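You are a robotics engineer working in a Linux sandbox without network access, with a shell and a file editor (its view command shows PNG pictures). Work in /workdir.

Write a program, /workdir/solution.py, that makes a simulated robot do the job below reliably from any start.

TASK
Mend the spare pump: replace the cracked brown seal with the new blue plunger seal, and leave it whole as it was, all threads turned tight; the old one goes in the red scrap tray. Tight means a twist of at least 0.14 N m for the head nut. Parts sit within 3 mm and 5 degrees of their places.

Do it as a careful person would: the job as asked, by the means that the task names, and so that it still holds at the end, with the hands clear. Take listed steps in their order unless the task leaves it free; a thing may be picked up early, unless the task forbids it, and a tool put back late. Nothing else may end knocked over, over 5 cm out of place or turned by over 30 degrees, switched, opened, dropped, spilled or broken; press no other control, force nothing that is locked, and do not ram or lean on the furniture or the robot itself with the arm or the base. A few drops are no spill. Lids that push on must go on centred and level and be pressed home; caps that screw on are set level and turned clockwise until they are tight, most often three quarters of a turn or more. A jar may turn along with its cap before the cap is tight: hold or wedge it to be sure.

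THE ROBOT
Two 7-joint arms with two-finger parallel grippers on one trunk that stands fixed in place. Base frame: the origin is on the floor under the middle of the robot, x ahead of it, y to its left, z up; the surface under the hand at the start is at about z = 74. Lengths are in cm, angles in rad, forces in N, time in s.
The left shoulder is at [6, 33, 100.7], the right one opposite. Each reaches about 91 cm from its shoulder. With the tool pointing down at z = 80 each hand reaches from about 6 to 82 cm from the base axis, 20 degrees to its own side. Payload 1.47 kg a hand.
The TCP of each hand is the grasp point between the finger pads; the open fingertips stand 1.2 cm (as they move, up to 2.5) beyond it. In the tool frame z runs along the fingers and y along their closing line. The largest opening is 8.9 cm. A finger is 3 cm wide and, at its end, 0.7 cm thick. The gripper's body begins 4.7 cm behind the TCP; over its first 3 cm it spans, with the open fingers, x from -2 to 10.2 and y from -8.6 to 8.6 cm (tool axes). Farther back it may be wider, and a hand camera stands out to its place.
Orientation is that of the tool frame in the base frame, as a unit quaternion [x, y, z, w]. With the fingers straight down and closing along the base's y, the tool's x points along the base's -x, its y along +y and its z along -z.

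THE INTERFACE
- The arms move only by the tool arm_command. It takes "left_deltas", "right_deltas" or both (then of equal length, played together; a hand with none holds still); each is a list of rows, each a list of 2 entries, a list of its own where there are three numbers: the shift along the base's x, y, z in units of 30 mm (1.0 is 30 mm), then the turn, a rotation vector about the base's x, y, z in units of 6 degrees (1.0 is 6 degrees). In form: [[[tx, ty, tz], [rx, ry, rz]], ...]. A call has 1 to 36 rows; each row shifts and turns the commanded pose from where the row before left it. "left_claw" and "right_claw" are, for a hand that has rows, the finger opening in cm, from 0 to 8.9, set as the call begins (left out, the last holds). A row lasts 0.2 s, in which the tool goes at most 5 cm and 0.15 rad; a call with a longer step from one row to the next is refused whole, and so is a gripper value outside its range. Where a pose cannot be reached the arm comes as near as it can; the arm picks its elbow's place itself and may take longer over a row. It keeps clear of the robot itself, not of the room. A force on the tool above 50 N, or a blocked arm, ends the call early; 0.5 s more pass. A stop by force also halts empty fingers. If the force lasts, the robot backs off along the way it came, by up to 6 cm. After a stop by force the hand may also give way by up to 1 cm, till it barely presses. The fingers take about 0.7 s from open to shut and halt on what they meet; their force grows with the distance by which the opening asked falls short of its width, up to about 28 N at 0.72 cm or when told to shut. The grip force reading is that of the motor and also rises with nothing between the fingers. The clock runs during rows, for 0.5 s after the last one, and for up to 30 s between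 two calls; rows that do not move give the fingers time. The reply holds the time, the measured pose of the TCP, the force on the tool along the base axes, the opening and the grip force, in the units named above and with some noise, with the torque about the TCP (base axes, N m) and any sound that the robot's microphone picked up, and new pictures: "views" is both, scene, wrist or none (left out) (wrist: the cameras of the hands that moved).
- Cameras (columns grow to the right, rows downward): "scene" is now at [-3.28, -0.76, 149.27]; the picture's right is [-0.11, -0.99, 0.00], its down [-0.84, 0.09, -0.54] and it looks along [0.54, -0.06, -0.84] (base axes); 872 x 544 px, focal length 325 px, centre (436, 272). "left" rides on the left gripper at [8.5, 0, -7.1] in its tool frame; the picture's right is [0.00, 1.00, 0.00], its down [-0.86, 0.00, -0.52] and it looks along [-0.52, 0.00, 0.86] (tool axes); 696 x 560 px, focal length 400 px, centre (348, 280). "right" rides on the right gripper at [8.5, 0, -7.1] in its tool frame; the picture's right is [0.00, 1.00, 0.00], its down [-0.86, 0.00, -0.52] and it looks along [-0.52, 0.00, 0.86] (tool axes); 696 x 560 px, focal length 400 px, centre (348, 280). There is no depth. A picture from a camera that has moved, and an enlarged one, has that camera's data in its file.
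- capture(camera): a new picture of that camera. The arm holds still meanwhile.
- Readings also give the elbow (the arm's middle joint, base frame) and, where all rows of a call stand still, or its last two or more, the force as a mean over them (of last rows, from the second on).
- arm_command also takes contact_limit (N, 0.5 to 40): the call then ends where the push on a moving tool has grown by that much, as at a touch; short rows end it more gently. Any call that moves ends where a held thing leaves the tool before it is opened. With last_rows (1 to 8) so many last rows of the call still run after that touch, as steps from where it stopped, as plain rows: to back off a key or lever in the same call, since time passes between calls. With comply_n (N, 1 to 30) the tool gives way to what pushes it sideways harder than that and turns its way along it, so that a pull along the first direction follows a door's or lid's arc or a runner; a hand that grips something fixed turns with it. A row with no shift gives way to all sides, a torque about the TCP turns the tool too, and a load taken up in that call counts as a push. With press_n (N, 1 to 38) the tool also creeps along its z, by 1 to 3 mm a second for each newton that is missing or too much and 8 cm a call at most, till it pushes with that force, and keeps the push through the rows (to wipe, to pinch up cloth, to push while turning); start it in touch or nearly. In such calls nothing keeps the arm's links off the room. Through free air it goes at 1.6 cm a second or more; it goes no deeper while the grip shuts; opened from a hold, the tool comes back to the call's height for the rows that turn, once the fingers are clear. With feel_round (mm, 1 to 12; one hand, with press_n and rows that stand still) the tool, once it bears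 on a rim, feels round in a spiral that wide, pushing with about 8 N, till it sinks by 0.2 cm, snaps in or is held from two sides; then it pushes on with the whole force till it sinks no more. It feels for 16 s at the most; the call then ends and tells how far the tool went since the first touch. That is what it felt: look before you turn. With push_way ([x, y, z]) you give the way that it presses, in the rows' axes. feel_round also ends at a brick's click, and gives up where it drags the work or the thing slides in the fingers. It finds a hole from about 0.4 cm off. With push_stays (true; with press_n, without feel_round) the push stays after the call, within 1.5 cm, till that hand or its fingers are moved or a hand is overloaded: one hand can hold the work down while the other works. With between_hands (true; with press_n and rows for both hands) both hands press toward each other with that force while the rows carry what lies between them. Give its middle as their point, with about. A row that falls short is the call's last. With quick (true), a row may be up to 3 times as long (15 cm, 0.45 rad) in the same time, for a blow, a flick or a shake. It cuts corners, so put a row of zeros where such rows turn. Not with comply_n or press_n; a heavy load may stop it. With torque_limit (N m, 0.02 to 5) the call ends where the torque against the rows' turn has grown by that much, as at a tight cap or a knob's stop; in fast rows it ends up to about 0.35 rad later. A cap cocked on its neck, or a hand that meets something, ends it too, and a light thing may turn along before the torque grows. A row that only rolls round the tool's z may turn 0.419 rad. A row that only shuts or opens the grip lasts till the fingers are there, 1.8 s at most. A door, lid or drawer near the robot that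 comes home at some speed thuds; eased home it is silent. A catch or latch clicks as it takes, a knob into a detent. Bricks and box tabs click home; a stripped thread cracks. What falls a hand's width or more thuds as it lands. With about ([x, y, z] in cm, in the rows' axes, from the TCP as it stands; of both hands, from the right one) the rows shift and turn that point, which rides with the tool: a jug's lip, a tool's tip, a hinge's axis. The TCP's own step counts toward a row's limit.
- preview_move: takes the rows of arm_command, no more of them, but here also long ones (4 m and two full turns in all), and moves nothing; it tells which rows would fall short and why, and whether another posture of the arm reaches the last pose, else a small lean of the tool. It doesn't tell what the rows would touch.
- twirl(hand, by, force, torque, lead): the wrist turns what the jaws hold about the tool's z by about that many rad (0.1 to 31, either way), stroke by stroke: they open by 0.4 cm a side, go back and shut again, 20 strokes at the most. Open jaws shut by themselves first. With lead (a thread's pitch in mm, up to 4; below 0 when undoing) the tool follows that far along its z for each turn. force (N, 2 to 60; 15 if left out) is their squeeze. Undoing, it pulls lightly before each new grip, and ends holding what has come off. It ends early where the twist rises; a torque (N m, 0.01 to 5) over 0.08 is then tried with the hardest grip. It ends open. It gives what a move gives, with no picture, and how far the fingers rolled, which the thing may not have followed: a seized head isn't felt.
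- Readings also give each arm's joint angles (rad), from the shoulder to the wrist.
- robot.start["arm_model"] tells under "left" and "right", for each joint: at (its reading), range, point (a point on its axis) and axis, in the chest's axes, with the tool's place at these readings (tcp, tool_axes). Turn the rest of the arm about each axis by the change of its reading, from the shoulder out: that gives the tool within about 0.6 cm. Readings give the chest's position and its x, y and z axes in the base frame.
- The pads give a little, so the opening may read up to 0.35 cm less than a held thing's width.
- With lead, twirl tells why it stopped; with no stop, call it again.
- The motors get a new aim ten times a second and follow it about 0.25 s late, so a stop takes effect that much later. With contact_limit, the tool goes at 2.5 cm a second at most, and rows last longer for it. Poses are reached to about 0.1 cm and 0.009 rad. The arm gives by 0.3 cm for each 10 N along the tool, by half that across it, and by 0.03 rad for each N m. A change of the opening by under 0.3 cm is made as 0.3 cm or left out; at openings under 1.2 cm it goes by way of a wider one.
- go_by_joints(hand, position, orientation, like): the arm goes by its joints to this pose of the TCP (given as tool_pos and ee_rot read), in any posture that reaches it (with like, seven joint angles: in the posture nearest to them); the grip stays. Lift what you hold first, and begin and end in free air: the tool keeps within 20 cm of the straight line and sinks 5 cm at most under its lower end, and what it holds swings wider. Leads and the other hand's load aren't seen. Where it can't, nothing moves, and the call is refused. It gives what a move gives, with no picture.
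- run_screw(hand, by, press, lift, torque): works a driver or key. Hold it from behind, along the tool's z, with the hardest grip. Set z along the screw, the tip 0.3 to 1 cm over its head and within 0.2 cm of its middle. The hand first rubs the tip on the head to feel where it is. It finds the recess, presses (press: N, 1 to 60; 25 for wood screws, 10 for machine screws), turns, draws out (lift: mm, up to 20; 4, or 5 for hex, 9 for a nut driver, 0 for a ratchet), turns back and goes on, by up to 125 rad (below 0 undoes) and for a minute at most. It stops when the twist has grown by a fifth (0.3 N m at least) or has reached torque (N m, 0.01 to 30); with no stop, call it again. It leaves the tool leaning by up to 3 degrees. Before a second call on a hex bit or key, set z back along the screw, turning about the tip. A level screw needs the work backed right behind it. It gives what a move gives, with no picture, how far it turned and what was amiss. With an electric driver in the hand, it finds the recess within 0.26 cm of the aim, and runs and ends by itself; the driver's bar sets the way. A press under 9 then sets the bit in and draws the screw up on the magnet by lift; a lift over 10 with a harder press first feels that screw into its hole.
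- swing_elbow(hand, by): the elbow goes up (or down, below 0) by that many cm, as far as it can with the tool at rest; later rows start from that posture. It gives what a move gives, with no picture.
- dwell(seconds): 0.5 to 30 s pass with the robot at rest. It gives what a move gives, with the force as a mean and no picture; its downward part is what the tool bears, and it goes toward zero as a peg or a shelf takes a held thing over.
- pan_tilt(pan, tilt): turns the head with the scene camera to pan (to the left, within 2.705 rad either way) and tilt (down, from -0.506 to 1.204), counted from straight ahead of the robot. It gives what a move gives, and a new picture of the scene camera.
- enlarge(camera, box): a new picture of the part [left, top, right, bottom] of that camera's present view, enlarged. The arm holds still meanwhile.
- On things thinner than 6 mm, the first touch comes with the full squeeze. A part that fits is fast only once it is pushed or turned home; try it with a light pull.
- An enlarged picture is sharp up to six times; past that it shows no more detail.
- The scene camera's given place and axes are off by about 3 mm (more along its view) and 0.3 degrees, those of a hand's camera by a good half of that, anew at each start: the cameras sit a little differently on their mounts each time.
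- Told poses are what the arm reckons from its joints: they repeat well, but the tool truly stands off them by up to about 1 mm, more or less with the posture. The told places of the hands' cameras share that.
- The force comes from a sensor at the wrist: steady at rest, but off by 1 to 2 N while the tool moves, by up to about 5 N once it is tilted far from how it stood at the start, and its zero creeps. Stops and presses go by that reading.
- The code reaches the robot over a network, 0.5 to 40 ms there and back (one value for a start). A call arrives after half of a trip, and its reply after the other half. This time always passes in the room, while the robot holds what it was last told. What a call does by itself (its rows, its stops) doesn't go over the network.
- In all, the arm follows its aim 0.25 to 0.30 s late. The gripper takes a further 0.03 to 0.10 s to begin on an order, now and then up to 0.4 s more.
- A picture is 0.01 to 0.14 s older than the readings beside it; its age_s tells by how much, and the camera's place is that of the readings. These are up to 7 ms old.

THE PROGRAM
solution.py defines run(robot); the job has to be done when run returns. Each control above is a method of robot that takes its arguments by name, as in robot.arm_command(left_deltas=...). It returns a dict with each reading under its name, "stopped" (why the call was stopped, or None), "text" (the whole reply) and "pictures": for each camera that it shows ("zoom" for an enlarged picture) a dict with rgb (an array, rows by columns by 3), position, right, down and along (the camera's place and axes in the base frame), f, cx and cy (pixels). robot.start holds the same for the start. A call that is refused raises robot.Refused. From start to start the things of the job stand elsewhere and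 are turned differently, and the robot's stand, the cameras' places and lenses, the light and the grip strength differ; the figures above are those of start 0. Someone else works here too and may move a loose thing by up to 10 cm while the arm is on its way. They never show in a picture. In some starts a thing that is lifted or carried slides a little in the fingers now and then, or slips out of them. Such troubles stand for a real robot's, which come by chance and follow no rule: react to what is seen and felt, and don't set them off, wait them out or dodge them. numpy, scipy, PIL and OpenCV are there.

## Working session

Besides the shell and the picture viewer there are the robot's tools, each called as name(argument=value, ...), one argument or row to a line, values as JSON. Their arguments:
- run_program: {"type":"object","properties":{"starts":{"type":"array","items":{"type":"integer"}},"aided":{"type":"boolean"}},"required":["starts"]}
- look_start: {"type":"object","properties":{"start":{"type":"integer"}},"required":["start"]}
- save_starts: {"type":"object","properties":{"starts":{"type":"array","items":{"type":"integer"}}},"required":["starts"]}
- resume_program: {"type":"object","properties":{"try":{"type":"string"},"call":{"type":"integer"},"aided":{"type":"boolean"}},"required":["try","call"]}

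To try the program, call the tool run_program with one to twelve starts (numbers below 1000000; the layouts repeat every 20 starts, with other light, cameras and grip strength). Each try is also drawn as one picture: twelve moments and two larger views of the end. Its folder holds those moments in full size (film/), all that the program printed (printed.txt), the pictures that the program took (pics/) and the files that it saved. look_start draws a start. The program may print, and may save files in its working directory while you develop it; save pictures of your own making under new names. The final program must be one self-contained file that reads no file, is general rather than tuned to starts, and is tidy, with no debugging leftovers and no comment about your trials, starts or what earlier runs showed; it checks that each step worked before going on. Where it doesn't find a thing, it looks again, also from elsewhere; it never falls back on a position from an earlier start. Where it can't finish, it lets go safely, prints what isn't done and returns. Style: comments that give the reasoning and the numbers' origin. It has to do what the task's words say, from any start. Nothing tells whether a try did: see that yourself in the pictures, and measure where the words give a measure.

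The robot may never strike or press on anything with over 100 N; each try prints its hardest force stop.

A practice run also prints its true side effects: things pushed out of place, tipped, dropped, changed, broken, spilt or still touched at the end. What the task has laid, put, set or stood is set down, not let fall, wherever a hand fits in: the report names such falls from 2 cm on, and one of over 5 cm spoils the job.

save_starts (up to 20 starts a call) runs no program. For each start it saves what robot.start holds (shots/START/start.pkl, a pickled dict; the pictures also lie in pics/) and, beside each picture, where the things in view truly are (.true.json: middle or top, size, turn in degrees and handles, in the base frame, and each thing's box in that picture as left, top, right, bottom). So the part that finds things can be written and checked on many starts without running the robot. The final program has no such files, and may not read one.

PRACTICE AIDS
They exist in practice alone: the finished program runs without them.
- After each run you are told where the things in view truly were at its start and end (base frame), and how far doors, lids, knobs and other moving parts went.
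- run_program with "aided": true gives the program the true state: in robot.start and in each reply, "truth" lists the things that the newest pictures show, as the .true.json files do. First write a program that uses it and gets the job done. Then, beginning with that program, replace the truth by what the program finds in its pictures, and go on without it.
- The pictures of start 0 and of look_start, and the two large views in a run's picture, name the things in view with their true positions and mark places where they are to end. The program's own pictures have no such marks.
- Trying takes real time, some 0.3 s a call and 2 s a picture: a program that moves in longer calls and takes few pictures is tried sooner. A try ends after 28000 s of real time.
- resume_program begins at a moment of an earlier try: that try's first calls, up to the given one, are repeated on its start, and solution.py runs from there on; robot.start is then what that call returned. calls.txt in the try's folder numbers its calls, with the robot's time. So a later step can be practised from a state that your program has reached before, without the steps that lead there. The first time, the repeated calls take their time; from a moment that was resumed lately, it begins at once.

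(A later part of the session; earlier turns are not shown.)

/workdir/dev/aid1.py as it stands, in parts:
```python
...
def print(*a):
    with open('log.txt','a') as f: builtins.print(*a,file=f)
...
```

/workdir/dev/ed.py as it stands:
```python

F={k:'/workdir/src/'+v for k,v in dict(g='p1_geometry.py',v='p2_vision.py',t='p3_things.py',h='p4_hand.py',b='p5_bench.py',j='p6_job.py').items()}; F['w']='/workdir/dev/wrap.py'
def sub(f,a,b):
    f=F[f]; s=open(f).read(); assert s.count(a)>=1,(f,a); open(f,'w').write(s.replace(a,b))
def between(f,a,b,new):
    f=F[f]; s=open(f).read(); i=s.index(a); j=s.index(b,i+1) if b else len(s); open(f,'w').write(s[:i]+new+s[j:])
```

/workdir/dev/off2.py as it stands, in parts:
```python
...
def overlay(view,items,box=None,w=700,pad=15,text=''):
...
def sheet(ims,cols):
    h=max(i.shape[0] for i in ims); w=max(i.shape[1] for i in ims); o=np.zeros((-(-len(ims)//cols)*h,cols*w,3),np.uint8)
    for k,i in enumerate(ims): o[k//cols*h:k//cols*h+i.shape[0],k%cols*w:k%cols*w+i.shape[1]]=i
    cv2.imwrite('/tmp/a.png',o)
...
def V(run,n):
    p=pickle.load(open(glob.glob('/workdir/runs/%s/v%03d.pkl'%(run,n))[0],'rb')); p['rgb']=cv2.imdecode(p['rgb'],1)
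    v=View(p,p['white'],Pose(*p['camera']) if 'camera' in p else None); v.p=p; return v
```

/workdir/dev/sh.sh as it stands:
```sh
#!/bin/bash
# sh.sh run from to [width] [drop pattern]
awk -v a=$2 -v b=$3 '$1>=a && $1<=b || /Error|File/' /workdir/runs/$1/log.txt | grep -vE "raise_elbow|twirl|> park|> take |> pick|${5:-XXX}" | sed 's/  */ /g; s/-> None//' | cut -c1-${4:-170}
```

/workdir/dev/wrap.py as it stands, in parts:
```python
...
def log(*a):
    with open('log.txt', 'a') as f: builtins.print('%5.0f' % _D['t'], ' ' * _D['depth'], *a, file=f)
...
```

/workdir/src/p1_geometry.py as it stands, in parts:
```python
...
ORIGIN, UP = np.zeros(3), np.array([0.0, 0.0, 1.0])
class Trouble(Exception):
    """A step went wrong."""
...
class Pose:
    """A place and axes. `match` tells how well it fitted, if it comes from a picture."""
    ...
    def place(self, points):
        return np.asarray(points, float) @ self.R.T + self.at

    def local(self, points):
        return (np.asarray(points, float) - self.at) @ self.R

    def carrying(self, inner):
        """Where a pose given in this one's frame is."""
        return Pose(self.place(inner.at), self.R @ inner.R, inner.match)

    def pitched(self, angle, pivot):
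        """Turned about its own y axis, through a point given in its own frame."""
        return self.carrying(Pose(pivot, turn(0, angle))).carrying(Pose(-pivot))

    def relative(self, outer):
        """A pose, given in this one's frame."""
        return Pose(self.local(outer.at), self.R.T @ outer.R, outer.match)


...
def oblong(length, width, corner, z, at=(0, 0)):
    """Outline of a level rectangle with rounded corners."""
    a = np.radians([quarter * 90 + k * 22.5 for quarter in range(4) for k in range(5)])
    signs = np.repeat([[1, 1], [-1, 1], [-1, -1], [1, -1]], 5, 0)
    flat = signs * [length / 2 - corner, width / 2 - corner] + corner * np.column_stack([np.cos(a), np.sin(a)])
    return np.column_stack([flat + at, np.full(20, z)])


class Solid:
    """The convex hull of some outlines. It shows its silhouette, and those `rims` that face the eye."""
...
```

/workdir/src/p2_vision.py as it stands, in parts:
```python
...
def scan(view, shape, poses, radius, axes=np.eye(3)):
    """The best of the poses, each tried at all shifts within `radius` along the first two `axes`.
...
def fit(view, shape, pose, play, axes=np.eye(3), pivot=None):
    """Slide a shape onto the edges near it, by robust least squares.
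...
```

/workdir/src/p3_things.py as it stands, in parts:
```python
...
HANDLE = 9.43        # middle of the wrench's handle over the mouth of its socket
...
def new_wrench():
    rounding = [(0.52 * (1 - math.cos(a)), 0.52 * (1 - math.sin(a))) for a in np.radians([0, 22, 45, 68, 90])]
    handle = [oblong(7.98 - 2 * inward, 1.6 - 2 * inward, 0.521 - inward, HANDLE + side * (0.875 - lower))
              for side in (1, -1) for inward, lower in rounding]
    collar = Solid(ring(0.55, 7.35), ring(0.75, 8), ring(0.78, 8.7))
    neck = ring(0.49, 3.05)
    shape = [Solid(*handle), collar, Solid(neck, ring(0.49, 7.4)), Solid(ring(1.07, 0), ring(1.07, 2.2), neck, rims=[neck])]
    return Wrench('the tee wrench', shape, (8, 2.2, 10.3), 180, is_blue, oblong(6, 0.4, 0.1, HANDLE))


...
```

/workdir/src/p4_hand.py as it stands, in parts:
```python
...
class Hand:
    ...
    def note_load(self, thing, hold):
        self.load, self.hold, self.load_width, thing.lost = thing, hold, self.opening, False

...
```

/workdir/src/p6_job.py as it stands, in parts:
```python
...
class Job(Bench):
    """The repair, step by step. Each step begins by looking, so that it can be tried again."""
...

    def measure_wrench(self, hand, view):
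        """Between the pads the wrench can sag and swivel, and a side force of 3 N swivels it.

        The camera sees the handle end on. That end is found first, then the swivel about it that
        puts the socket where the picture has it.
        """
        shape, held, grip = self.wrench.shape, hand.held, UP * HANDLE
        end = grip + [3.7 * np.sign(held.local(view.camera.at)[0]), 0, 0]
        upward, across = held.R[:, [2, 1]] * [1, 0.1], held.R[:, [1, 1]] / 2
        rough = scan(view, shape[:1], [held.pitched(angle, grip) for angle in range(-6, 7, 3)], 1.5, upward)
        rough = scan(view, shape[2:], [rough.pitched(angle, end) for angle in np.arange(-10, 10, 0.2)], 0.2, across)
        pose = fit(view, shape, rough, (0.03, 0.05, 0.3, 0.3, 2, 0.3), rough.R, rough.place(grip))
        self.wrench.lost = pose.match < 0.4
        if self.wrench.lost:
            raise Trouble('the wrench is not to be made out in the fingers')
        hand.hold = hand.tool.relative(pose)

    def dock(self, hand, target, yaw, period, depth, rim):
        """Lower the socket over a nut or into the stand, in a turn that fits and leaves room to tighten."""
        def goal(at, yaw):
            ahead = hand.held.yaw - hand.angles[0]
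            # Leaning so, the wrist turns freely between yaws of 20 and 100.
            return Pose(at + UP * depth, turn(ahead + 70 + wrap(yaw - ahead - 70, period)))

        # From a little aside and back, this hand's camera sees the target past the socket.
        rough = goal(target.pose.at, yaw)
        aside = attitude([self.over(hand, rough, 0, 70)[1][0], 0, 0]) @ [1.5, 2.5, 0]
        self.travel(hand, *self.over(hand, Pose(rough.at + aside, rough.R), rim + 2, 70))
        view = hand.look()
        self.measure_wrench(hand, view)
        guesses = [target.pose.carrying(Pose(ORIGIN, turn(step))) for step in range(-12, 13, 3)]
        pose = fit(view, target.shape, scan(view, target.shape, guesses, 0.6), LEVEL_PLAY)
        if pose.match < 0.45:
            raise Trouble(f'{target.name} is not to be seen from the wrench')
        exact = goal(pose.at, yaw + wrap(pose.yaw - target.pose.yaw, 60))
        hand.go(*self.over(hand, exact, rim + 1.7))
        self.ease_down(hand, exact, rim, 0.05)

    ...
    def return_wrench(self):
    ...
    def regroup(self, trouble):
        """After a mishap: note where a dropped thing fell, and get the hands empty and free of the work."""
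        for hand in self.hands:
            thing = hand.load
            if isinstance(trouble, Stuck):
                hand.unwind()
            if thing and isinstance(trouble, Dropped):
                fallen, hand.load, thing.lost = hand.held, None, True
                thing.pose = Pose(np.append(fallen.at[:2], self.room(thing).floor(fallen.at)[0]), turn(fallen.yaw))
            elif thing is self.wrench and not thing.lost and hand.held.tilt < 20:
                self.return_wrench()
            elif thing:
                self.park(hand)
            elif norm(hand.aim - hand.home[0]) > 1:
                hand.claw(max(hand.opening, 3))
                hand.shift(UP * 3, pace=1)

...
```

```bash
cd /workdir; dev/sh.sh 041_start200 940 1100 170 | head -70; grep -c . runs/041_start200/log.txt
```

```text
 940 find_wrench R -> True P[ 57. -18.02 74. ] y89.9 t0.0 m0.94 P[ 57. -18.02 74.35] y90.1 t0.1 m0.00
 950 . R to [ 57. -18.65 84.54] is [ 57.04 -18.66 84.54] [90.1 39.9 -0.1] F [-0.7 0.4 -0.2] tw -0.07 
 951 shut_on R wrench [ 57.02 -18.01 83.78] 1.60  hold P[6.03 0. 8.25] y-180.0 t39.8 m0.00 open 1.60
 953 . R to [ 57.01 -18.66 88.29] is [ 57.01 -18.62 88.33] [90.2 39.9 -0.1] F [-0.5 0.2 -0.8] tw -0.04 
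 953 > dock R nut 17.05 60 0 1.60
 959 measure_wrench R v30  hold P[ 6.06 -0.01 9.86] y179.5 t33.5 m0.53 open 1.60
 961 > ease_down R P[56.45 9.26 87. ] y77.4 t0.0 m0.00 1.60 0.05
 962 . R to [ 56.33 8.89 100.97] is [ 56.38 8.94 100.93] [77.1 33.5 -0.1] F [-0.7 0.1 -0.8] tw -0.05 
 966 . R to [56.34 8.9 98.31] is [56.42 8.93 99.54] [77.1 33.5 -0.1] F [-0.9 -0.1 0.1] tw -0.08 TOUCH
 970 . R to [56.34 8.91 98.32] is [56.32 8.92 99.55] [77.1 33.5 -0.1] F [-0.8 0.2 0.2] tw -0.06 TOUCH
 974 . R to [56.32 8.91 98.32] is [56.32 8.92 99.55] [77.1 33.6 -0.1] F [-0.7 0.5 0.2] tw -0.06 TOUCH
 977 . R to [56.31 8.91 98.32] is [56.32 8.92 99.55] [77.1 33.6 -0.1] F [-0.5 0.4 0.4] tw -0.05 TOUCH
 980 . R to [56.42 9.31 88.12] is [56.36 9.34 88.14] [73.1 33.6 -0.1] F [-0.8 0.3 -0.9] tw -0.06 
 981 . R to [56.41 9.31 88.13] is [56.37 9.33 88.14] [69.1 33.6 -0. ] F [-1. 0.1 -0.5] tw -0.07 
 982 . R to [56.4 9.32 88.13] is [56.39 9.23 88.07] [65.1 33.6 -0. ] F [-0.8 0. -1.1] tw -0.04 
 983 . R to [56.4 9.3 88.12] is [56.45 9.26 88.12] [61.1 33.5 -0.1] F [-0.7 0.2 -0.9] tw -0.04 
 984 . R to [56.41 9.29 88.12] is [56.36 9.25 88.08] [57.1 33.5 -0.1] F [-1. 0.5 -0.9] tw -0.08 
 985 . R to [56.4 9.29 88.11] is [56.46 9.25 88.11] [53.1 33.5 -0.1] F [-1. 0.3 -1. ] tw -0.07 
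 986 . R to [56.41 9.28 88.11] is [56.46 9.23 88.13] [49.1 33.5 -0.1] F [-0.8 0.3 -0.9] tw -0.06 
 988 . R to [56.42 9.27 88.11] is [56.42 9.32 88.17] [45.1 33.5 -0.1] F [-0.7 0.4 -1.1] tw -0.05 
 989 . R to [56.42 9.28 88.12] is [56.45 9.28 88.12] [41.1 33.5 -0.1] F [-0.5 0.2 -0.9] tw -0.03 
 990 . R to [56.42 9.28 88.12] is [56.46 9.3 88.13] [37.1 33.5 -0.1] F [-0.6 -0.1 -0.6] tw -0.00 
 991 . R to [56.43 9.28 88.12] is [56.34 9.29 88.09] [33. 33.5 -0. ] F [-0.9 -0.2 -0.7] tw -0.03 
 992 . R to [56.42 9.28 88.12] is [56.42 9.29 88.06] [29.1 33.5 -0. ] F [-0.7 0.4 -0.9] tw -0.04 
 993 . R to [56.42 9.29 88.11] is [56.37 9.24 88.09] [25.1 33.5 -0. ] F [-0.7 -0.1 -0.9] tw -0.00 
 994 . R to [56.41 9.28 88.1 ] is [56.38 9.31 88.07] [21.1 33.5 -0. ] F [-0.6 0. -0.7] tw -0.00 
 996 . R to [56.4 9.28 88.1 ] is [56.38 9.24 88.1 ] [25.1 33.5 -0.1] F [-0.9 0.3 -1. ] tw -0.04 
 997 . R to [ 56.05 9.13 102.97] is [ 56.05 9.12 103. ] [25.1 33.4 -0.1] F [-0.6 0.2 -1.2] tw -0.02 
 997 > dock R nut 25.57 60 0 1.60
 1001 measure_wrench R v31  hold P[6.13 0.05 9.77] y179.6 t34.0 m0.66 open 1.60
 1004 > ease_down R P[56.48 9.31 87. ] y76.9 t0.0 m0.00 1.60 0.05
 1004 . R to [ 56.33 8.94 100.93] is [ 56.32 8.95 100.91] [76.9 34. -0.7] F [-0.8 0.1 -1.1] tw -0.05 
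 1009 . R to [56.33 8.94 98.27] is [56.38 8.91 99.56] [76.9 34. -0.7] F [-0.9 0.1 0.4] tw -0.08 TOUCH
 1012 . R to [56.33 8.92 98.28] is [56.31 8.85 99.53] [76.9 34.1 -0.8] F [-0.8 0.1 0.5] tw -0.06 TOUCH
 1016 . R to [56.31 8.89 98.28] is [56.34 8.85 99.53] [76.9 34.1 -0.8] F [-0.8 0.1 0.3] tw -0.06 TOUCH
 1019 . R to [56.3 8.86 98.28] is [56.28 8.87 99.53] [76.9 34.1 -0.8] F [-0.7 -0.1 0.4] tw -0.05 TOUCH
 1023 . R to [56.28 8.85 98.28] is [56.28 8.85 99.53] [76.9 34.1 -0.8] F [-0.7 0.1 0.4] tw -0.04 TOUCH
 1026 . R to [56.27 8.85 98.28] is [56.29 8.83 99.53] [76.9 34.1 -0.8] F [-0.8 0.2 0.2] tw -0.06 TOUCH
 1029 !! ease_down Trouble('the tee wrench does not go down into its place')
 1029 > regroup the tee wrench does not go down into its place
 1029 > return_wrench
 1029 > dock R stand 89.95 180 0.35 2.40
 1036 measure_wrench R v32  hold P[6.14 0.03 9.76] y179.6 t34.1 m0.64 open 1.60
 1038 > ease_down R P[ 56.97 -18.07 74.35] y90.0 t0.0 m0.00 2.40 0.05
 1039 . R to [ 56.91 -18.45 89.07] is [ 56.84 -18.4 89.02] [89.9 34.1 -0.4] F [-0.6 0. -0.9] tw -0.04 
 1043 . R to [ 56.9 -18.44 85.63] is [ 56.88 -18.37 87.79] [89.9 34.1 -0.4] F [-0.8 -0.2 0.7] tw -0.05 TOUCH
 1046 . R to [ 56.87 -18.41 85.62] is [ 56.88 -18.36 87.79] [89.9 34.1 -0.3] F [-0.7 0.1 -0.1] tw -0.04 TOUCH
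 1050 . R to [ 56.84 -18.39 85.62] is [ 56.82 -18.38 87.8 ] [89.8 34.1 -0.2] F [-0.7 -0.2 0.4] tw -0.04 TOUCH
 1053 . R to [ 56.81 -18.39 85.62] is [ 56.83 -18.38 87.8 ] [89.8 34.1 -0.2] F [-0.4 0. 0.4] tw -0.03 TOUCH
 1056 . R to [ 56.79 -18.4 85.62] is [ 56.75 -18.41 87.79] [89.8 34.1 -0.2] F [-0.5 -0.1 0.4] tw -0.03 TOUCH
 1060 . R to [ 56.75 -18.41 85.62] is [ 56.76 -18.4 87.78] [89.8 34.1 -0.2] F [-0.8 -0.4 0.5] tw -0.06 TOUCH
 1062 !! ease_down Trouble('the tee wrench does not go down into its place')
 1062 > regroup the tee wrench does not go down into its place
 1062 > return_wrench
 1062 > dock R stand 89.95 180 0.35 2.40
 1066 measure_wrench R v33  hold P[6.15 0.02 9.74] y179.6 t34.1 m0.63 open 1.60
 1068 > ease_down R P[ 56.99 -18.05 74.35] y90.1 t0.0 m0.00 2.40 0.05
 1069 . R to [ 56.94 -18.41 89.06] is [ 56.93 -18.4 89.03] [90. 34.1 -0.4] F [-0.9 0.2 -1. ] tw -0.07 
 1072 . R to [ 56.94 -18.41 85.6 ] is [ 56.95 -18.4 87.78] [90. 34.1 -0.4] F [-0.8 -0.1 -0.1] tw -0.04 TOUCH
 1076 . R to [ 56.93 -18.42 85.61] is [ 56.95 -18.46 87.76] [90. 34.1 -0.5] F [-0.9 -0.1 0.1] tw -0.06 TOUCH
 1079 . R to [ 56.91 -18.44 85.61] is [ 56.87 -18.44 87.78] [90. 34.1 -0.5] F [-0.8 -0.1 -0.1] tw -0.06 TOUCH
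 1083 . R to [ 56.88 -18.44 85.61] is [ 56.88 -18.43 87.78] [90. 34.1 -0.5] F [-0.8 0.3 -0.1] tw -0.05 TOUCH
 1086 . R to [ 56.86 -18.44 85.61] is [ 56.83 -18.44 87.78] [90. 34.1 -0.5] F [-1.1 0.3 0.1] tw -0.07 TOUCH
 1089 . R to [ 56.83 -18.43 85.61] is [ 56.84 -18.43 87.78] [90. 34.1 -0.4] F [-0.9 0.1 0. ] tw -0.06 TOUCH
 1092 !! ease_down Trouble('the tee wrench does not go down into its place')
 1092 > regroup the tee wrench does not go down into its place
 1092 > return_wrench
 1092 > dock R stand 89.95 180 0.35 2.40
 1095 measure_wrench R v34  hold P[6.17 0.03 9.69] y179.3 t34.3 m0.62 open 1.60
 1097 > ease_down R P[ 56.96 -18.05 74.35] y89.9 t0.0 m0.00 2.40 0.05
517
```

```bash
cd /workdir; cat > /tmp/t.py <<'E'
exec(open('/workdir/dev/off2.py').read())
ims=[]
W=new_wrench()
for n,m in ((30,31),(32,33)):
    v=V('041_start200',n); s,at,R,op,hold=v.p['hands'][1]
    h2=V('041_start200',m).p['hands'][1][4]
    held=Pose(at,R).carrying(Pose(*h2))
    ims.append(overlay(v,[(W.shape,held)],box=[200,40,500,480],w=420,text=str(n)))
    print(held.local(v.camera.at), held.local(at))
    ims.append(overlay(v,[],box=[200,40,500,480],w=420,text=str(n)))
sheet(ims,4)
E
python3 /tmp/t.py
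```

```text
[-11.19   0.06  12.51] [-0.39  0.03 11.57]
[-11.19   0.08  12.35] [-0.38  0.06 11.52]
```

View /tmp/a.png

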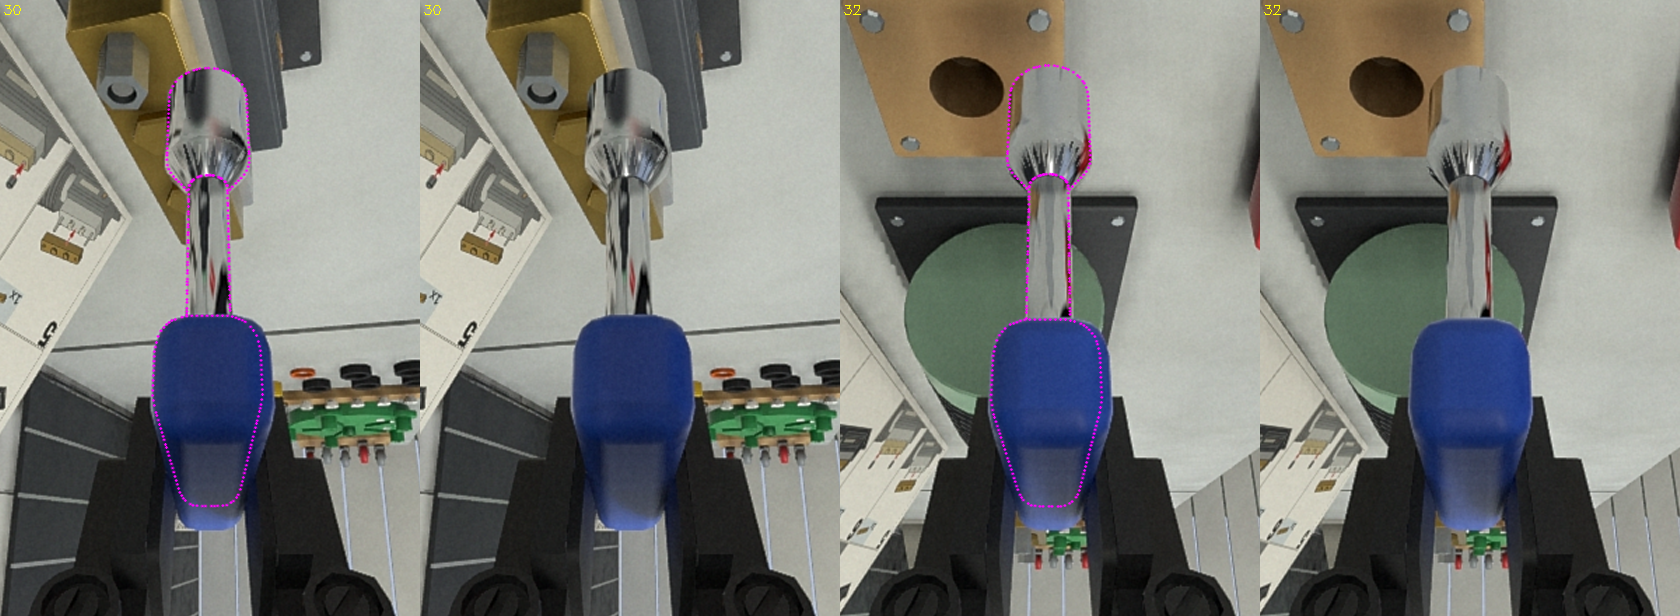

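```bash
cd /workdir; cat > dev/wm.py <<'E'
exec(open('/workdir/dev/off2.py').read())
import re
W=new_wrench()
cases=[]
for d in sorted(glob.glob('/workdir/runs/0[34]*_start*')):
    r=d.split('/')[-1]
    if r<'032': continue
    ns=[int(m) for m in re.findall(r'measure_wrench R v(\d+)',open(d+'/log.txt').read())]
    cases+=[(r,n) for n in ns[:4]]
def get(r,n):
    v=V(r,n); s,at,R,op,hold=v.p['hands'][1]; tool=Pose(at,R)
    return v,tool,tool.carrying(Pose(*hold))
def rel(held,p):
    q=held.relative(p); g=UP*HANDLE
    return np.r_[(q.place(g)-g), math.degrees(math.asin(q.R[0,2])), q.at[[0,2]]]
def old(view,held,px=0.03):
    shape,grip=W.shape,UP*HANDLE
    end = grip + [3.7 * np.sign(held.local(view.camera.at)[0]), 0, 0]
    upward, across = held.R[:, [2, 1]] * [1, 0.1], held.R[:, [1, 1]] / 2
    rough = scan(view, shape[:1], [held.pitched(angle, grip) for angle in range(-6, 7, 3)], 1.5, upward)
    rough = scan(view, shape[2:], [rough.pitched(angle, end) for angle in np.arange(-10, 10, 0.2)], 0.2, across)
    return fit(view, shape, rough, (px, 0.05, 0.3, 0.3, 2, 0.3), rough.R, rough.place(grip))
E
cat > /tmp/t.py <<'E'
exec(open('/workdir/dev/wm.py').read())
A=[]
for r,n in cases:
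    v,tool,held=get(r,n); a=old(v,held); b=old(v,held,0.3); s=np.sign(held.local(v.camera.at)[0])
    ra,rb=rel(held,a)*[s,1,1,s,s,1],rel(held,b)*[s,1,1,s,s,1]
    A.append(np.r_[ra,a.match,rb,b.match])
    if abs(ra[2])>0.3 or abs(rb[0])>0.2 or a.match<0.6: print(r,n,A[-1])
A=np.array(A); ok=abs(A[:,2])<0.3
print(len(A),'\n',np.median(A[ok],0),'\n',A[ok].std(0))
E
python3 /tmp/t.py
```

```text
032_start1 30 [-0.02 -0.   -0.05 -0.   -0.02 -0.05  0.75  0.21  0.01 -0.    0.92  0.06 -0.    0.74]
032_start1 32 [-0.02  0.02 -0.03  0.52 -0.11 -0.03  0.73  0.25  0.04  0.05  1.8  -0.05  0.05  0.71]
032_start11 30 [ 0.    0.02 -0.35  4.16 -0.68 -0.33  0.69  0.26 -0.   -0.27  5.03 -0.57 -0.24  0.7 ]
032_start11 31 [-0.02 -0.01 -0.01 -0.02 -0.02 -0.01  0.7   0.25 -0.03  0.1   0.65  0.15  0.1   0.62]
032_start8 35 [-0.02  0.02 -0.04  0.3  -0.06 -0.04  0.7   0.21  0.01  0.04  1.14  0.02  0.05  0.75]
032_start8 36 [ 0.01 -0.03  0.02 -0.1   0.03  0.03  0.61  0.24 -0.01  0.08  0.81  0.11  0.09  0.72]
032_start8 37 [ 0.01  0.03 -0.01 -0.03  0.01 -0.01  0.76  0.24  0.02  0.05  1.22  0.04  0.05  0.78]
034_start10 61 [-0.   -0.03 -0.04  0.09 -0.02 -0.04  0.8   0.27 -0.    0.07  1.07  0.09  0.07  0.85]
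034_start10 62 [ 0.04  0.01 -0.    1.14 -0.15 -0.    0.79  0.26  0.01  0.09  1.91 -0.05  0.09  0.8 ]
034_start12 45 [ 0.   -0.02  0.01 -0.04  0.01  0.01  0.74  0.24 -0.01  0.08  1.08  0.07  0.08  0.83]
034_start12 46 [ 0.01 -0.01 -0.03  0.24 -0.03 -0.03  0.68  0.27  0.01  0.07  0.89  0.13  0.07  0.74]
034_start12 47 [ 0.03  0.01 -0.    0.44 -0.04 -0.    0.7   0.23  0.02  0.08  1.11  0.05  0.08  0.78]
034_start9 59 [-0.02 -0.01 -0.03  0.35 -0.08 -0.03  0.69  0.22  0.01  0.06  0.91  0.07  0.07  0.69]
036_start11 5 [ 0.    0.03 -0.05 -0.28  0.05 -0.05  0.68  0.31  0.01  0.03  1.15  0.12  0.03  0.71]
036_start11 6 [-0.   -0.01 -0.01 -0.17  0.03 -0.01  0.68  0.29 -0.04  0.06  1.2   0.09  0.06  0.72]
036_start11 7 [ 0.    0.   -0.03  0.59 -0.09 -0.03  0.69  0.29 -0.02  0.08  1.42  0.06  0.08  0.73]
037_start11 5 [ 0.02 -0.01 -0.03 -0.11  0.04 -0.03  0.73  0.29  0.    0.04  1.21  0.1   0.04  0.74]
037_start11 6 [-0.01  0.01 -0.04  0.45 -0.08 -0.04  0.7   0.27  0.    0.06  1.14  0.08  0.06  0.7 ]
037_start11 7 [-0.02  0.02  0.01 -0.23  0.02  0.01  0.73  0.28  0.03  0.09  1.27  0.07  0.09  0.69]
038_start11 13 [ 0.02  0.01 -0.04  0.36 -0.04 -0.04  0.67  0.26 -0.    0.04  0.99  0.09  0.04  0.74]
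038_start11 14 [ 0.03  0.01 -0.01  0.14  0.01 -0.01  0.58  0.23  0.01  0.07  0.79  0.1   0.07  0.69]
039_start100 30 [ 0.02  0.01 -0.23  2.35 -0.36 -0.22  0.7   0.23  0.   -0.15  3.01 -0.27 -0.14  0.72]
039_start102 35 [ 0.09 -0.   -0.85  7.41 -1.13 -0.77  0.76  0.15  0.   -0.83  7.31 -1.05 -0.75  0.74]
039_start103 30 [ 0.03 -0.04  0.02 -0.25  0.07  0.02  0.75  0.25 -0.02  0.09  0.95  0.09  0.09  0.76]
039_start103 31 [ 0.01  0.05  0.    0.52 -0.07  0.    0.77  0.24  0.03  0.09  1.45  0.01  0.09  0.83]
039_start103 32 [ 0.02  0.02 -0.34  3.67 -0.59 -0.32  0.79  0.24  0.01 -0.27  4.5  -0.5  -0.24  0.7 ]
039_start105 30 [ 0.   -0.01 -0.06  0.2  -0.03 -0.06  0.75  0.24 -0.02  0.03  1.1   0.06  0.04  0.79]
039_start105 31 [ 0.02 -0.   -0.04  0.26 -0.02 -0.04  0.62  0.22  0.01  0.05  0.95  0.07  0.05  0.78]
039_start105 32 [ 0.08  0.01  0.04  0.73 -0.04  0.04  0.77  0.22  0.01  0.08  0.94  0.07  0.08  0.77]
039_start106 30 [ 0.    0.    0.05 -0.19  0.04  0.05  0.74  0.26 -0.01  0.11  0.83  0.12  0.11  0.77]
039_start106 31 [ 0.   -0.01 -0.02  0.37 -0.06 -0.02  0.7   0.26 -0.02  0.06  1.51  0.02  0.07  0.78]
039_start106 35 [ 0.02 -0.02 -0.05  0.15 -0.   -0.05  0.75  0.29 -0.01  0.04  1.23  0.09  0.05  0.79]
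039_start107 30 [-0.02 -0.01 -0.06  0.13 -0.04 -0.06  0.67  0.24 -0.    0.04  1.07  0.06  0.04  0.8 ]
039_start107 31 [ 0.04  0.01  0.01  0.76 -0.08  0.01  0.79  0.26  0.01  0.09  1.6  -0.01  0.09  0.76]
039_start107 32 [-0.03 -0.03 -0.03  0.13 -0.05 -0.03  0.67  0.22  0.    0.08  1.02  0.05  0.08  0.61]
039_start109 31 [-0.01 -0.02 -0.   -0.06  0.   -0.    0.74  0.25 -0.01  0.06  0.88  0.11  0.06  0.73]
039_start109 32 [-0.   -0.    0.   -0.03  0.    0.    0.81  0.25  0.02  0.06  1.18  0.06  0.06  0.77]
039_start110 30 [ 0.02 -0.02 -0.25  2.26 -0.35 -0.25  0.8   0.31 -0.01 -0.18  3.45 -0.26 -0.16  0.72]
039_start110 31 [-0.02 -0.02 -0.01  0.13 -0.04 -0.01  0.67  0.28  0.    0.09  1.01  0.11  0.09  0.63]
040_start101 30 [-0.   -0.02  0.04 -0.06  0.01  0.04  0.73  0.27 -0.    0.12  1.17  0.08  0.13  0.81]
040_start101 31 [ 0.   -0.01 -0.03  0.22 -0.03 -0.03  0.71  0.25 -0.    0.08  1.17  0.06  0.08  0.76]
040_start101 32 [ 0.02  0.04 -0.01  0.17 -0.01 -0.01  0.66  0.27  0.03  0.09  0.92  0.12  0.09  0.8 ]
040_start104 30 [ 0.01  0.01 -0.03  0.41 -0.06 -0.03  0.72  0.2   0.    0.05  1.14  0.01  0.05  0.78]
040_start104 31 [ 0.   -0.03 -0.01  0.5  -0.08 -0.01  0.72  0.21 -0.04  0.06  0.85  0.07  0.07  0.75]
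040_start108 32 [ 0.02 -0.02  0.01 -0.29  0.07  0.01  0.68  0.3   0.    0.08  0.83  0.17  0.08  0.7 ]
040_start108 33 [ 0.01  0.01 -0.02  0.51 -0.08 -0.02  0.72  0.27 -0.    0.08  1.57  0.01  0.08  0.71]
040_start108 34 [ 0.02  0.03 -0.    0.41 -0.05 -0.    0.73  0.27  0.03  0.06  1.53  0.01  0.07  0.74]
040_start111 30 [-0.02 -0.03 -0.03 -0.11  0.   -0.03  0.72  0.24 -0.01  0.04  1.17  0.05  0.04  0.74]
040_start111 31 [ 0.    0.01 -0.05  0.69 -0.11 -0.05  0.79  0.23  0.02  0.04  1.55 -0.02  0.04  0.85]
040_start111 32 [ 0.02  0.03 -0.02  0.18 -0.01 -0.02  0.62  0.22  0.02  0.06  0.68  0.11  0.06  0.74]
040_start112 30 [ 0.01 -0.   -0.06  0.2  -0.02 -0.06  0.75  0.25  0.    0.02  0.84  0.11  0.03  0.77]
040_start112 31 [-0.01 -0.   -0.01  0.24 -0.05 -0.01  0.74  0.22 -0.02  0.09  1.13  0.04  0.09  0.74]
040_start112 32 [ 0.01  0.    0.01  0.43 -0.06  0.01  0.79  0.26  0.01  0.08  1.34  0.04  0.08  0.75]
040_start113 30 [ 0.01 -0.   -0.03  0.19 -0.02 -0.03  0.68  0.23 -0.01  0.04  1.07  0.05  0.04  0.79]
040_start113 32 [-0.   -0.   -0.05  0.59 -0.1  -0.05  0.72  0.21  0.02  0.03  0.99  0.04  0.03  0.72]
040_start114 31 [ 0.03  0.01 -0.26  3.06 -0.47 -0.25  0.71  0.24  0.02 -0.2   3.85 -0.39 -0.17  0.65]
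040_start114 32 [ 0.   -0.   -0.    0.23 -0.03 -0.    0.71  0.23 -0.01  0.1   1.03  0.06  0.11  0.68]
040_start114 33 [-0.    0.   -0.03  0.26 -0.04 -0.03  0.72  0.23  0.01  0.08  0.85  0.09  0.08  0.72]
040_start115 31 [ 0.    0.01 -0.06  0.17 -0.03 -0.06  0.67  0.27  0.    0.04  1.01  0.1   0.05  0.79]
040_start115 32 [ 0.01 -0.02 -0.    0.72 -0.11 -0.    0.67  0.23 -0.01  0.07  1.19  0.04  0.07  0.67]
040_start115 33 [-0.01 -0.   -0.03  0.54 -0.1  -0.03  0.68  0.23  0.01  0.06  1.23  0.02  0.06  0.68]
040_start116 34 [-0.02 -0.01 -0.02  0.06 -0.03 -0.02  0.74  0.24 -0.01  0.05  1.24  0.04  0.05  0.78]
040_start116 35 [-0.02  0.01 -0.05  0.51 -0.1  -0.05  0.72  0.24  0.01  0.06  1.52 -0.01  0.06  0.75]
040_start116 36 [ 0.01  0.01 -0.02  0.42 -0.06 -0.02  0.71  0.26  0.02  0.08  0.97  0.1   0.08  0.77]
040_start118 30 [ 0.   -0.02 -0.02  0.54 -0.09 -0.02  0.72  0.22 -0.01  0.07  1.3   0.01  0.08  0.77]
040_start118 31 [ 0.03  0.01  0.    0.58 -0.06  0.    0.72  0.22  0.01  0.08  1.26  0.01  0.08  0.74]
041_start200 30 [ 0.03 -0.02 -1.32  6.34 -1.01 -1.26  0.53  0.35 -0.01 -1.15  7.22 -0.83 -1.07  0.63]
041_start200 32 [ 0.01  0.01  0.01 -0.05  0.02  0.01  0.64  0.28  0.03  0.18  0.78  0.15  0.19  0.68]
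041_start200 33 [ 0.02  0.    0.01 -0.01  0.02  0.01  0.63  0.27  0.01  0.18  0.77  0.14  0.18  0.64]
041_start201 34 [-0.02 -0.   -0.02 -0.02 -0.01 -0.02  0.75  0.29  0.    0.05  1.18  0.09  0.05  0.73]
041_start201 35 [-0.01 -0.02 -0.05  0.3  -0.06 -0.04  0.73  0.31  0.    0.07  1.23  0.11  0.08  0.77]
041_start202 34 [ 0.04  0.01 -0.06  0.65 -0.07 -0.06  0.77  0.25  0.01  0.03  1.41  0.01  0.03  0.84]
041_start203 31 [-0.   -0.02 -0.03  0.06 -0.02 -0.03  0.74  0.29 -0.01  0.08  0.79  0.16  0.08  0.71]
041_start203 32 [0.01 0.02 0.   0.02 0.   0.   0.68 0.28 0.01 0.1  0.75 0.16 0.1  0.72]
041_start204 30 [0.03 0.06 0.   0.01 0.03 0.   0.73 0.24 0.06 0.06 0.91 0.09 0.06 0.8 ]
041_start204 31 [ 0.02  0.02 -0.02  0.28 -0.03 -0.02  0.78  0.23  0.    0.06  0.77  0.1   0.06  0.71]
041_start204 32 [-0.02 -0.03 -0.02  0.27 -0.06 -0.02  0.71  0.23 -0.01  0.08  1.14  0.04  0.09  0.78]
041_start207 34 [ 0.   -0.02 -0.2   2.32 -0.38 -0.19  0.77  0.23  0.   -0.11  3.02 -0.27 -0.1   0.73]
041_start207 35 [-0.01  0.03  0.02 -0.13  0.02  0.02  0.73  0.24  0.01  0.11  0.52  0.15  0.11  0.67]
041_start207 36 [-0.01 -0.07 -0.02  0.17 -0.03 -0.02  0.7   0.25 -0.02  0.08  1.16  0.06  0.09  0.68]
041_start208 36 [-0.01 -0.03 -0.03 -0.41  0.06 -0.03  0.71  0.23 -0.    0.04  0.7   0.11  0.04  0.73]
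041_start208 37 [ 0.01  0.04 -0.02  0.65 -0.1  -0.02  0.78  0.24  0.03  0.08  1.5  -0.01  0.08  0.7 ]
041_start210 31 [-0.   -0.05 -0.03  0.65 -0.11 -0.03  0.74  0.21 -0.04  0.06  1.43 -0.02  0.06  0.81]
041_start210 32 [-0.01 -0.    0.01 -0.03 -0.01  0.01  0.75  0.21  0.03  0.07  1.02  0.04  0.07  0.78]
041_start211 31 [-0.02  0.01 -0.    0.35 -0.07 -0.    0.79  0.22 -0.    0.08  1.27  0.01  0.08  0.82]
128 
 [ 0.01  0.   -0.01  0.36 -0.05 -0.01  0.72  0.23  0.    0.06  1.05  0.04  0.06  0.74] 
 [0.02 0.02 0.05 0.53 0.08 0.05 0.05 0.07 0.02 0.06 0.56 0.09 0.06 0.05]
```

```bash
cd /workdir; cat >> dev/wm.py <<'E'
def glob_(view,held,px=0.3):
    shape,grip=W.shape,UP*HANDLE; out=[]
    s=np.sign(held.local(view.camera.at)[0]); end=grip+[3.7*s,0,0]
    upward, across = held.R[:, [2, 1]] * [1, 0.1], held.R[:, [1, 1]] / 2
    for dx in np.arange(-0.9,1.21,0.3):
        h=held.carrying(Pose([s*dx,0,0]))
        rough = scan(view, shape[:1], [h.pitched(angle, grip) for angle in range(-12, 13, 3)], 1.5, upward); m=rough.match
        rough = scan(view, shape[2:], [rough.pitched(angle, end) for angle in np.arange(-10, 10, 0.2)], 0.2, across)
        p=fit(view, shape, rough, (px, 0.05, 0.3, 0.3, 2, 0.3), rough.R, rough.place(grip)); out.append((dx,m,p))
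    return out,s
E
cat > /tmp/t.py <<'E'
exec(open('/workdir/dev/wm.py').read())
for r,n in (('041_start200',30),('039_start102',35),('041_start211',31)):
    v,tool,held=get(r,n); out,s=glob_(v,held); print(r)
    for dx,m,p in out[1:]: print(' %.1f %.2f'%(dx,m),rel(held,p)*[s,1,1,s,s,1],'%.2f'%p.match)
E
python3 /tmp/t.py
```

```text
041_start200
 -0.6 0.36 [-0.55  0.05 -1.63  4.84 -1.35 -1.6 ] 0.52
 -0.3 0.37 [-0.34  0.06 -1.5   5.78 -1.29 -1.45] 0.50
 -0.0 0.41 [ 0.24 -0.01 -1.21  6.92 -0.9  -1.14] 0.62
 0.3 0.47 [ 0.66  0.04 -0.99  8.13 -0.67 -0.89] 0.77
 0.6 0.59 [ 0.88  0.   -0.87  8.66 -0.54 -0.76] 0.77
 0.9 0.57 [ 0.88  0.   -0.87  8.66 -0.54 -0.76] 0.78
 1.2 0.40 [ 0.93  0.02 -0.84  8.8  -0.51 -0.73] 0.74
039_start102
 -0.6 0.57 [-0.12 -0.04 -0.95  6.87 -1.25 -0.89] 0.76
 -0.3 0.60 [ 0.11 -0.01 -0.84  7.44 -1.11 -0.76] 0.73
 -0.0 0.60 [ 0.15  0.   -0.83  7.31 -1.05 -0.75] 0.74
 0.3 0.54 [ 0.12  0.   -0.83  7.44 -1.1  -0.76] 0.74
 0.6 0.45 [ 0.19 -0.01 -0.8   7.66 -1.07 -0.72] 0.70
 0.9 0.31 [  0.93   0.09  -1.75 -12.39   2.95  -1.53] 0.40
 1.2 0.33 [ 1.12  0.05 -0.38  9.78 -0.48 -0.24] 0.37
041_start211
 -0.6 0.53 [-0.43 -0.05 -0.19 -1.18 -0.24 -0.19] 0.65
 -0.3 0.57 [ 0.2  -0.01  0.07  1.21  0.    0.08] 0.82
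 -0.0 0.63 [ 0.22 -0.    0.08  1.27  0.01  0.08] 0.82
 0.3 0.68 [ 0.22 -0.01  0.08  1.27  0.01  0.08] 0.83
 0.6 0.56 [0.21 0.   0.06 0.75 0.08 0.06] 0.72
 0.9 0.41 [ 0.25 -0.02 -0.12 -2.52  0.66 -0.11] 0.62
 1.2 0.33 [  1.29   0.06  -1.05 -16.99   4.05  -0.64] 0.38
```

```bash
cd /workdir; cat >> dev/wm.py <<'E'
def mk(L=7.98,w=1.6,h=1.75,r=0.52):
    rounding = [(r * (1 - math.cos(a)), r * (1 - math.sin(a))) for a in np.radians([0, 22, 45, 68, 90])]
    handle = [oblong(L - 2 * inward, w - 2 * inward, r+.001 - inward, HANDLE + side * (h/2 - lower)) for side in (1, -1) for inward, lower in rounding]
    W.shape[0]=Solid(*handle)
E
cat > /tmp/t.py <<'E'
exec(open('/workdir/dev/wm.py').read())
D=[get(r,n) for r,n in cases[::3]]
for k in ((7.98,1.6,1.75,.52),(7.98,1.65,1.75,.52),(7.98,1.65,1.8,.52),(7.98,1.65,1.8,.6),(8.2,1.62,1.77,.52),(8.4,1.6,1.75,.52),(7.98,1.65,1.7,.52),(7.98,1.65,1.8,.45)):
    mk(*k); A=[]
    for v,tool,held in D:
        b=old(v,held,0.3); s=np.sign(held.local(v.camera.at)[0]); A.append(np.r_[rel(held,b)*[s,1,1,s,s,1],b.match])
    A=np.array(A); A=A[(abs(A[:,2])<0.16)&(A[:,3]<2.5)]
    print(k,len(A),np.median(A,0),A.std(0)[[0,3,4]])
E
python3 /tmp/t.py
```

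```text
(7.98, 1.6, 1.75, 0.52) 40 [0.22 0.01 0.05 0.98 0.04 0.06 0.74] [0.07 0.29 0.06]
(7.98, 1.65, 1.75, 0.52) 40 [ 0.01  0.01  0.    0.19 -0.02  0.    0.75] [0.07 0.33 0.06]
(7.98, 1.65, 1.8, 0.52) 41 [-0.01  0.01 -0.01  0.08 -0.05 -0.01  0.78] [0.07 0.25 0.06]
(7.98, 1.65, 1.8, 0.6) 41 [ 0.1   0.01  0.02  0.72 -0.01  0.03  0.76] [0.07 0.25 0.05]
(8.2, 1.62, 1.77, 0.52) 40 [ 0.01  0.01  0.    0.2  -0.02  0.    0.77] [0.06 0.26 0.06]
(8.4, 1.6, 1.75, 0.52) 40 [0.02 0.01 0.01 0.14 0.   0.01 0.76] [0.06 0.27 0.05]
(7.98, 1.65, 1.7, 0.52) 40 [ 0.03  0.01  0.01  0.28 -0.01  0.01  0.71] [0.08 0.48 0.07]
(7.98, 1.65, 1.8, 0.45) 40 [-0.14  0.   -0.05 -0.38 -0.07 -0.05  0.74] [0.08 0.32 0.05]
```

```bash
cd /workdir; cat > /tmp/e.py <<'E'
exec(open('/workdir/dev/ed.py').read())
sub('t','oblong(7.98 - 2 * inward, 1.6 - 2 * inward, 0.521 - inward, HANDLE + side * (0.875 - lower))','oblong(8 - 2 * inward, 1.65 - 2 * inward, 0.521 - inward, HANDLE + side * (0.9 - lower))')
between('j','    def measure_wrench','    def dock','''    def measure_wrench(self, hand, view):
        """Between the pads the wrench can slide and swivel; a side force of 3 N swivels it.

        The camera sees the handle end on, and its size tells how near that end is. It is found
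        first, then the swivel about it that puts the socket where the picture has it.
        """
        shape, held, grip = self.wrench.shape, hand.held, UP * HANDLE
        end = grip + [3.7 * np.sign(held.local(view.camera.at)[0]), 0, 0]
        upward, across = held.R[:, [2, 1]] * [1, 0.1], held.R[:, [1, 1]] / 2
        guesses = [held.carrying(Pose([along, 0, 0])).pitched(angle, grip)
                   for along in np.arange(-1, 1.1, 0.25) for angle in range(-12, 13, 3)]
        rough = scan(view, shape[:1], guesses, 1.5, upward)
        rough = scan(view, shape[2:], [rough.pitched(angle, end) for angle in np.arange(-10, 10, 0.2)], 0.2, across)
        pose = fit(view, shape, rough, (0.2, 0.05, 0.3, 0.3, 2, 0.3), rough.R, rough.place(grip))
        if pose.match < 0.4:
            raise Trouble('the wrench is not to be made out in the fingers')
        hand.hold = hand.tool.relative(pose)

''')
sub('j','''            elif thing is self.wrench and not thing.lost and hand.held.tilt < 20:
                self.return_wrench()
''','')
sub('h','self.load, self.hold, self.load_width, thing.lost = thing, hold, self.opening, False','self.load, self.hold, self.load_width = thing, hold, self.opening')
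E
python3 /tmp/e.py; cat > /tmp/t.py <<'E'
exec(open('/workdir/dev/wm.py').read())
class H: pass
class J: wrench=W
A=[]; t=time.time()
for r,n in cases:
    v,tool,held=get(r,n); s=np.sign(held.local(v.camera.at)[0])
    h=H(); h.held=held; h.tool=tool; Job.measure_wrench(J,h,v); b=tool.carrying(h.hold)
    mk(); a=old(v,held); W.shape[0]=new_wrench().shape[0]
    d=rel(a,b)*[s,1,1,s,s,1]; A.append(np.r_[d,b.match])
    if abs(d[4])>0.12 or abs(d[5])>0.1 or b.match<0.6: print(r,n,A[-1])
A=np.array(A); print(np.median(A,0),A[abs(A[:,0])<.3].std(0),(time.time()-t)/len(A))
E
python3 /tmp/t.py
```

```text
Still running in the background as job /tmp/bash_jobs.1000/ac0e96597661 (pid 8748).
```

```bash
cd /workdir; cat /tmp/bash_jobs.1000/ac0e96597661/stdout | head; kill -- -$(cat /tmp/bash_jobs.1000/ac0e96597661/pid); cat > /tmp/t.py <<'E'
exec(open('/workdir/dev/wm.py').read())
class H: pass
class J: wrench=W
import cProfile
v,tool,held=get(*cases[3]); h=H(); h.held=held; h.tool=tool
t=time.time(); Job.measure_wrench(J,h,v); print(time.time()-t)
t=time.time(); old(v,held); print(time.time()-t)
E
timeout 100 python3 /tmp/t.py
```

```text
032_start11 31 [-0.33  0.   -0.16 -1.23 -0.12 -0.16  0.66]
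032_start11 32 [-0.31  0.01 -0.14 -1.24 -0.11 -0.14  0.64]
039_start102 36 [-0.52 -0.02 -0.33 -1.69 -0.25 -0.32  0.76]
039_start102 37 [-0.38  0.03 -0.24 -1.19 -0.19 -0.23  0.77]
040_start117 32 [-0.26  0.01 -0.07 -0.74 -0.13 -0.07  0.85]
040_start119 32 [-0.26 -0.02 -0.07 -0.8  -0.12 -0.07  0.73]
041_start200 30 [0.65 0.04 0.47 1.78 0.36 0.48 0.74]
041_start200 31 [ 0.38  0.05 -0.3  -8.44  1.76 -0.2   0.56]
041_start200 32 [ 0.39  0.06 -0.14 -6.13  1.39 -0.09  0.51]
041_start200 33 [ 0.37  0.05 -0.13 -5.94  1.34 -0.08  0.57]
12.561840057373047
1.0166358947753906bash: kill: (-8748) - No such process
```

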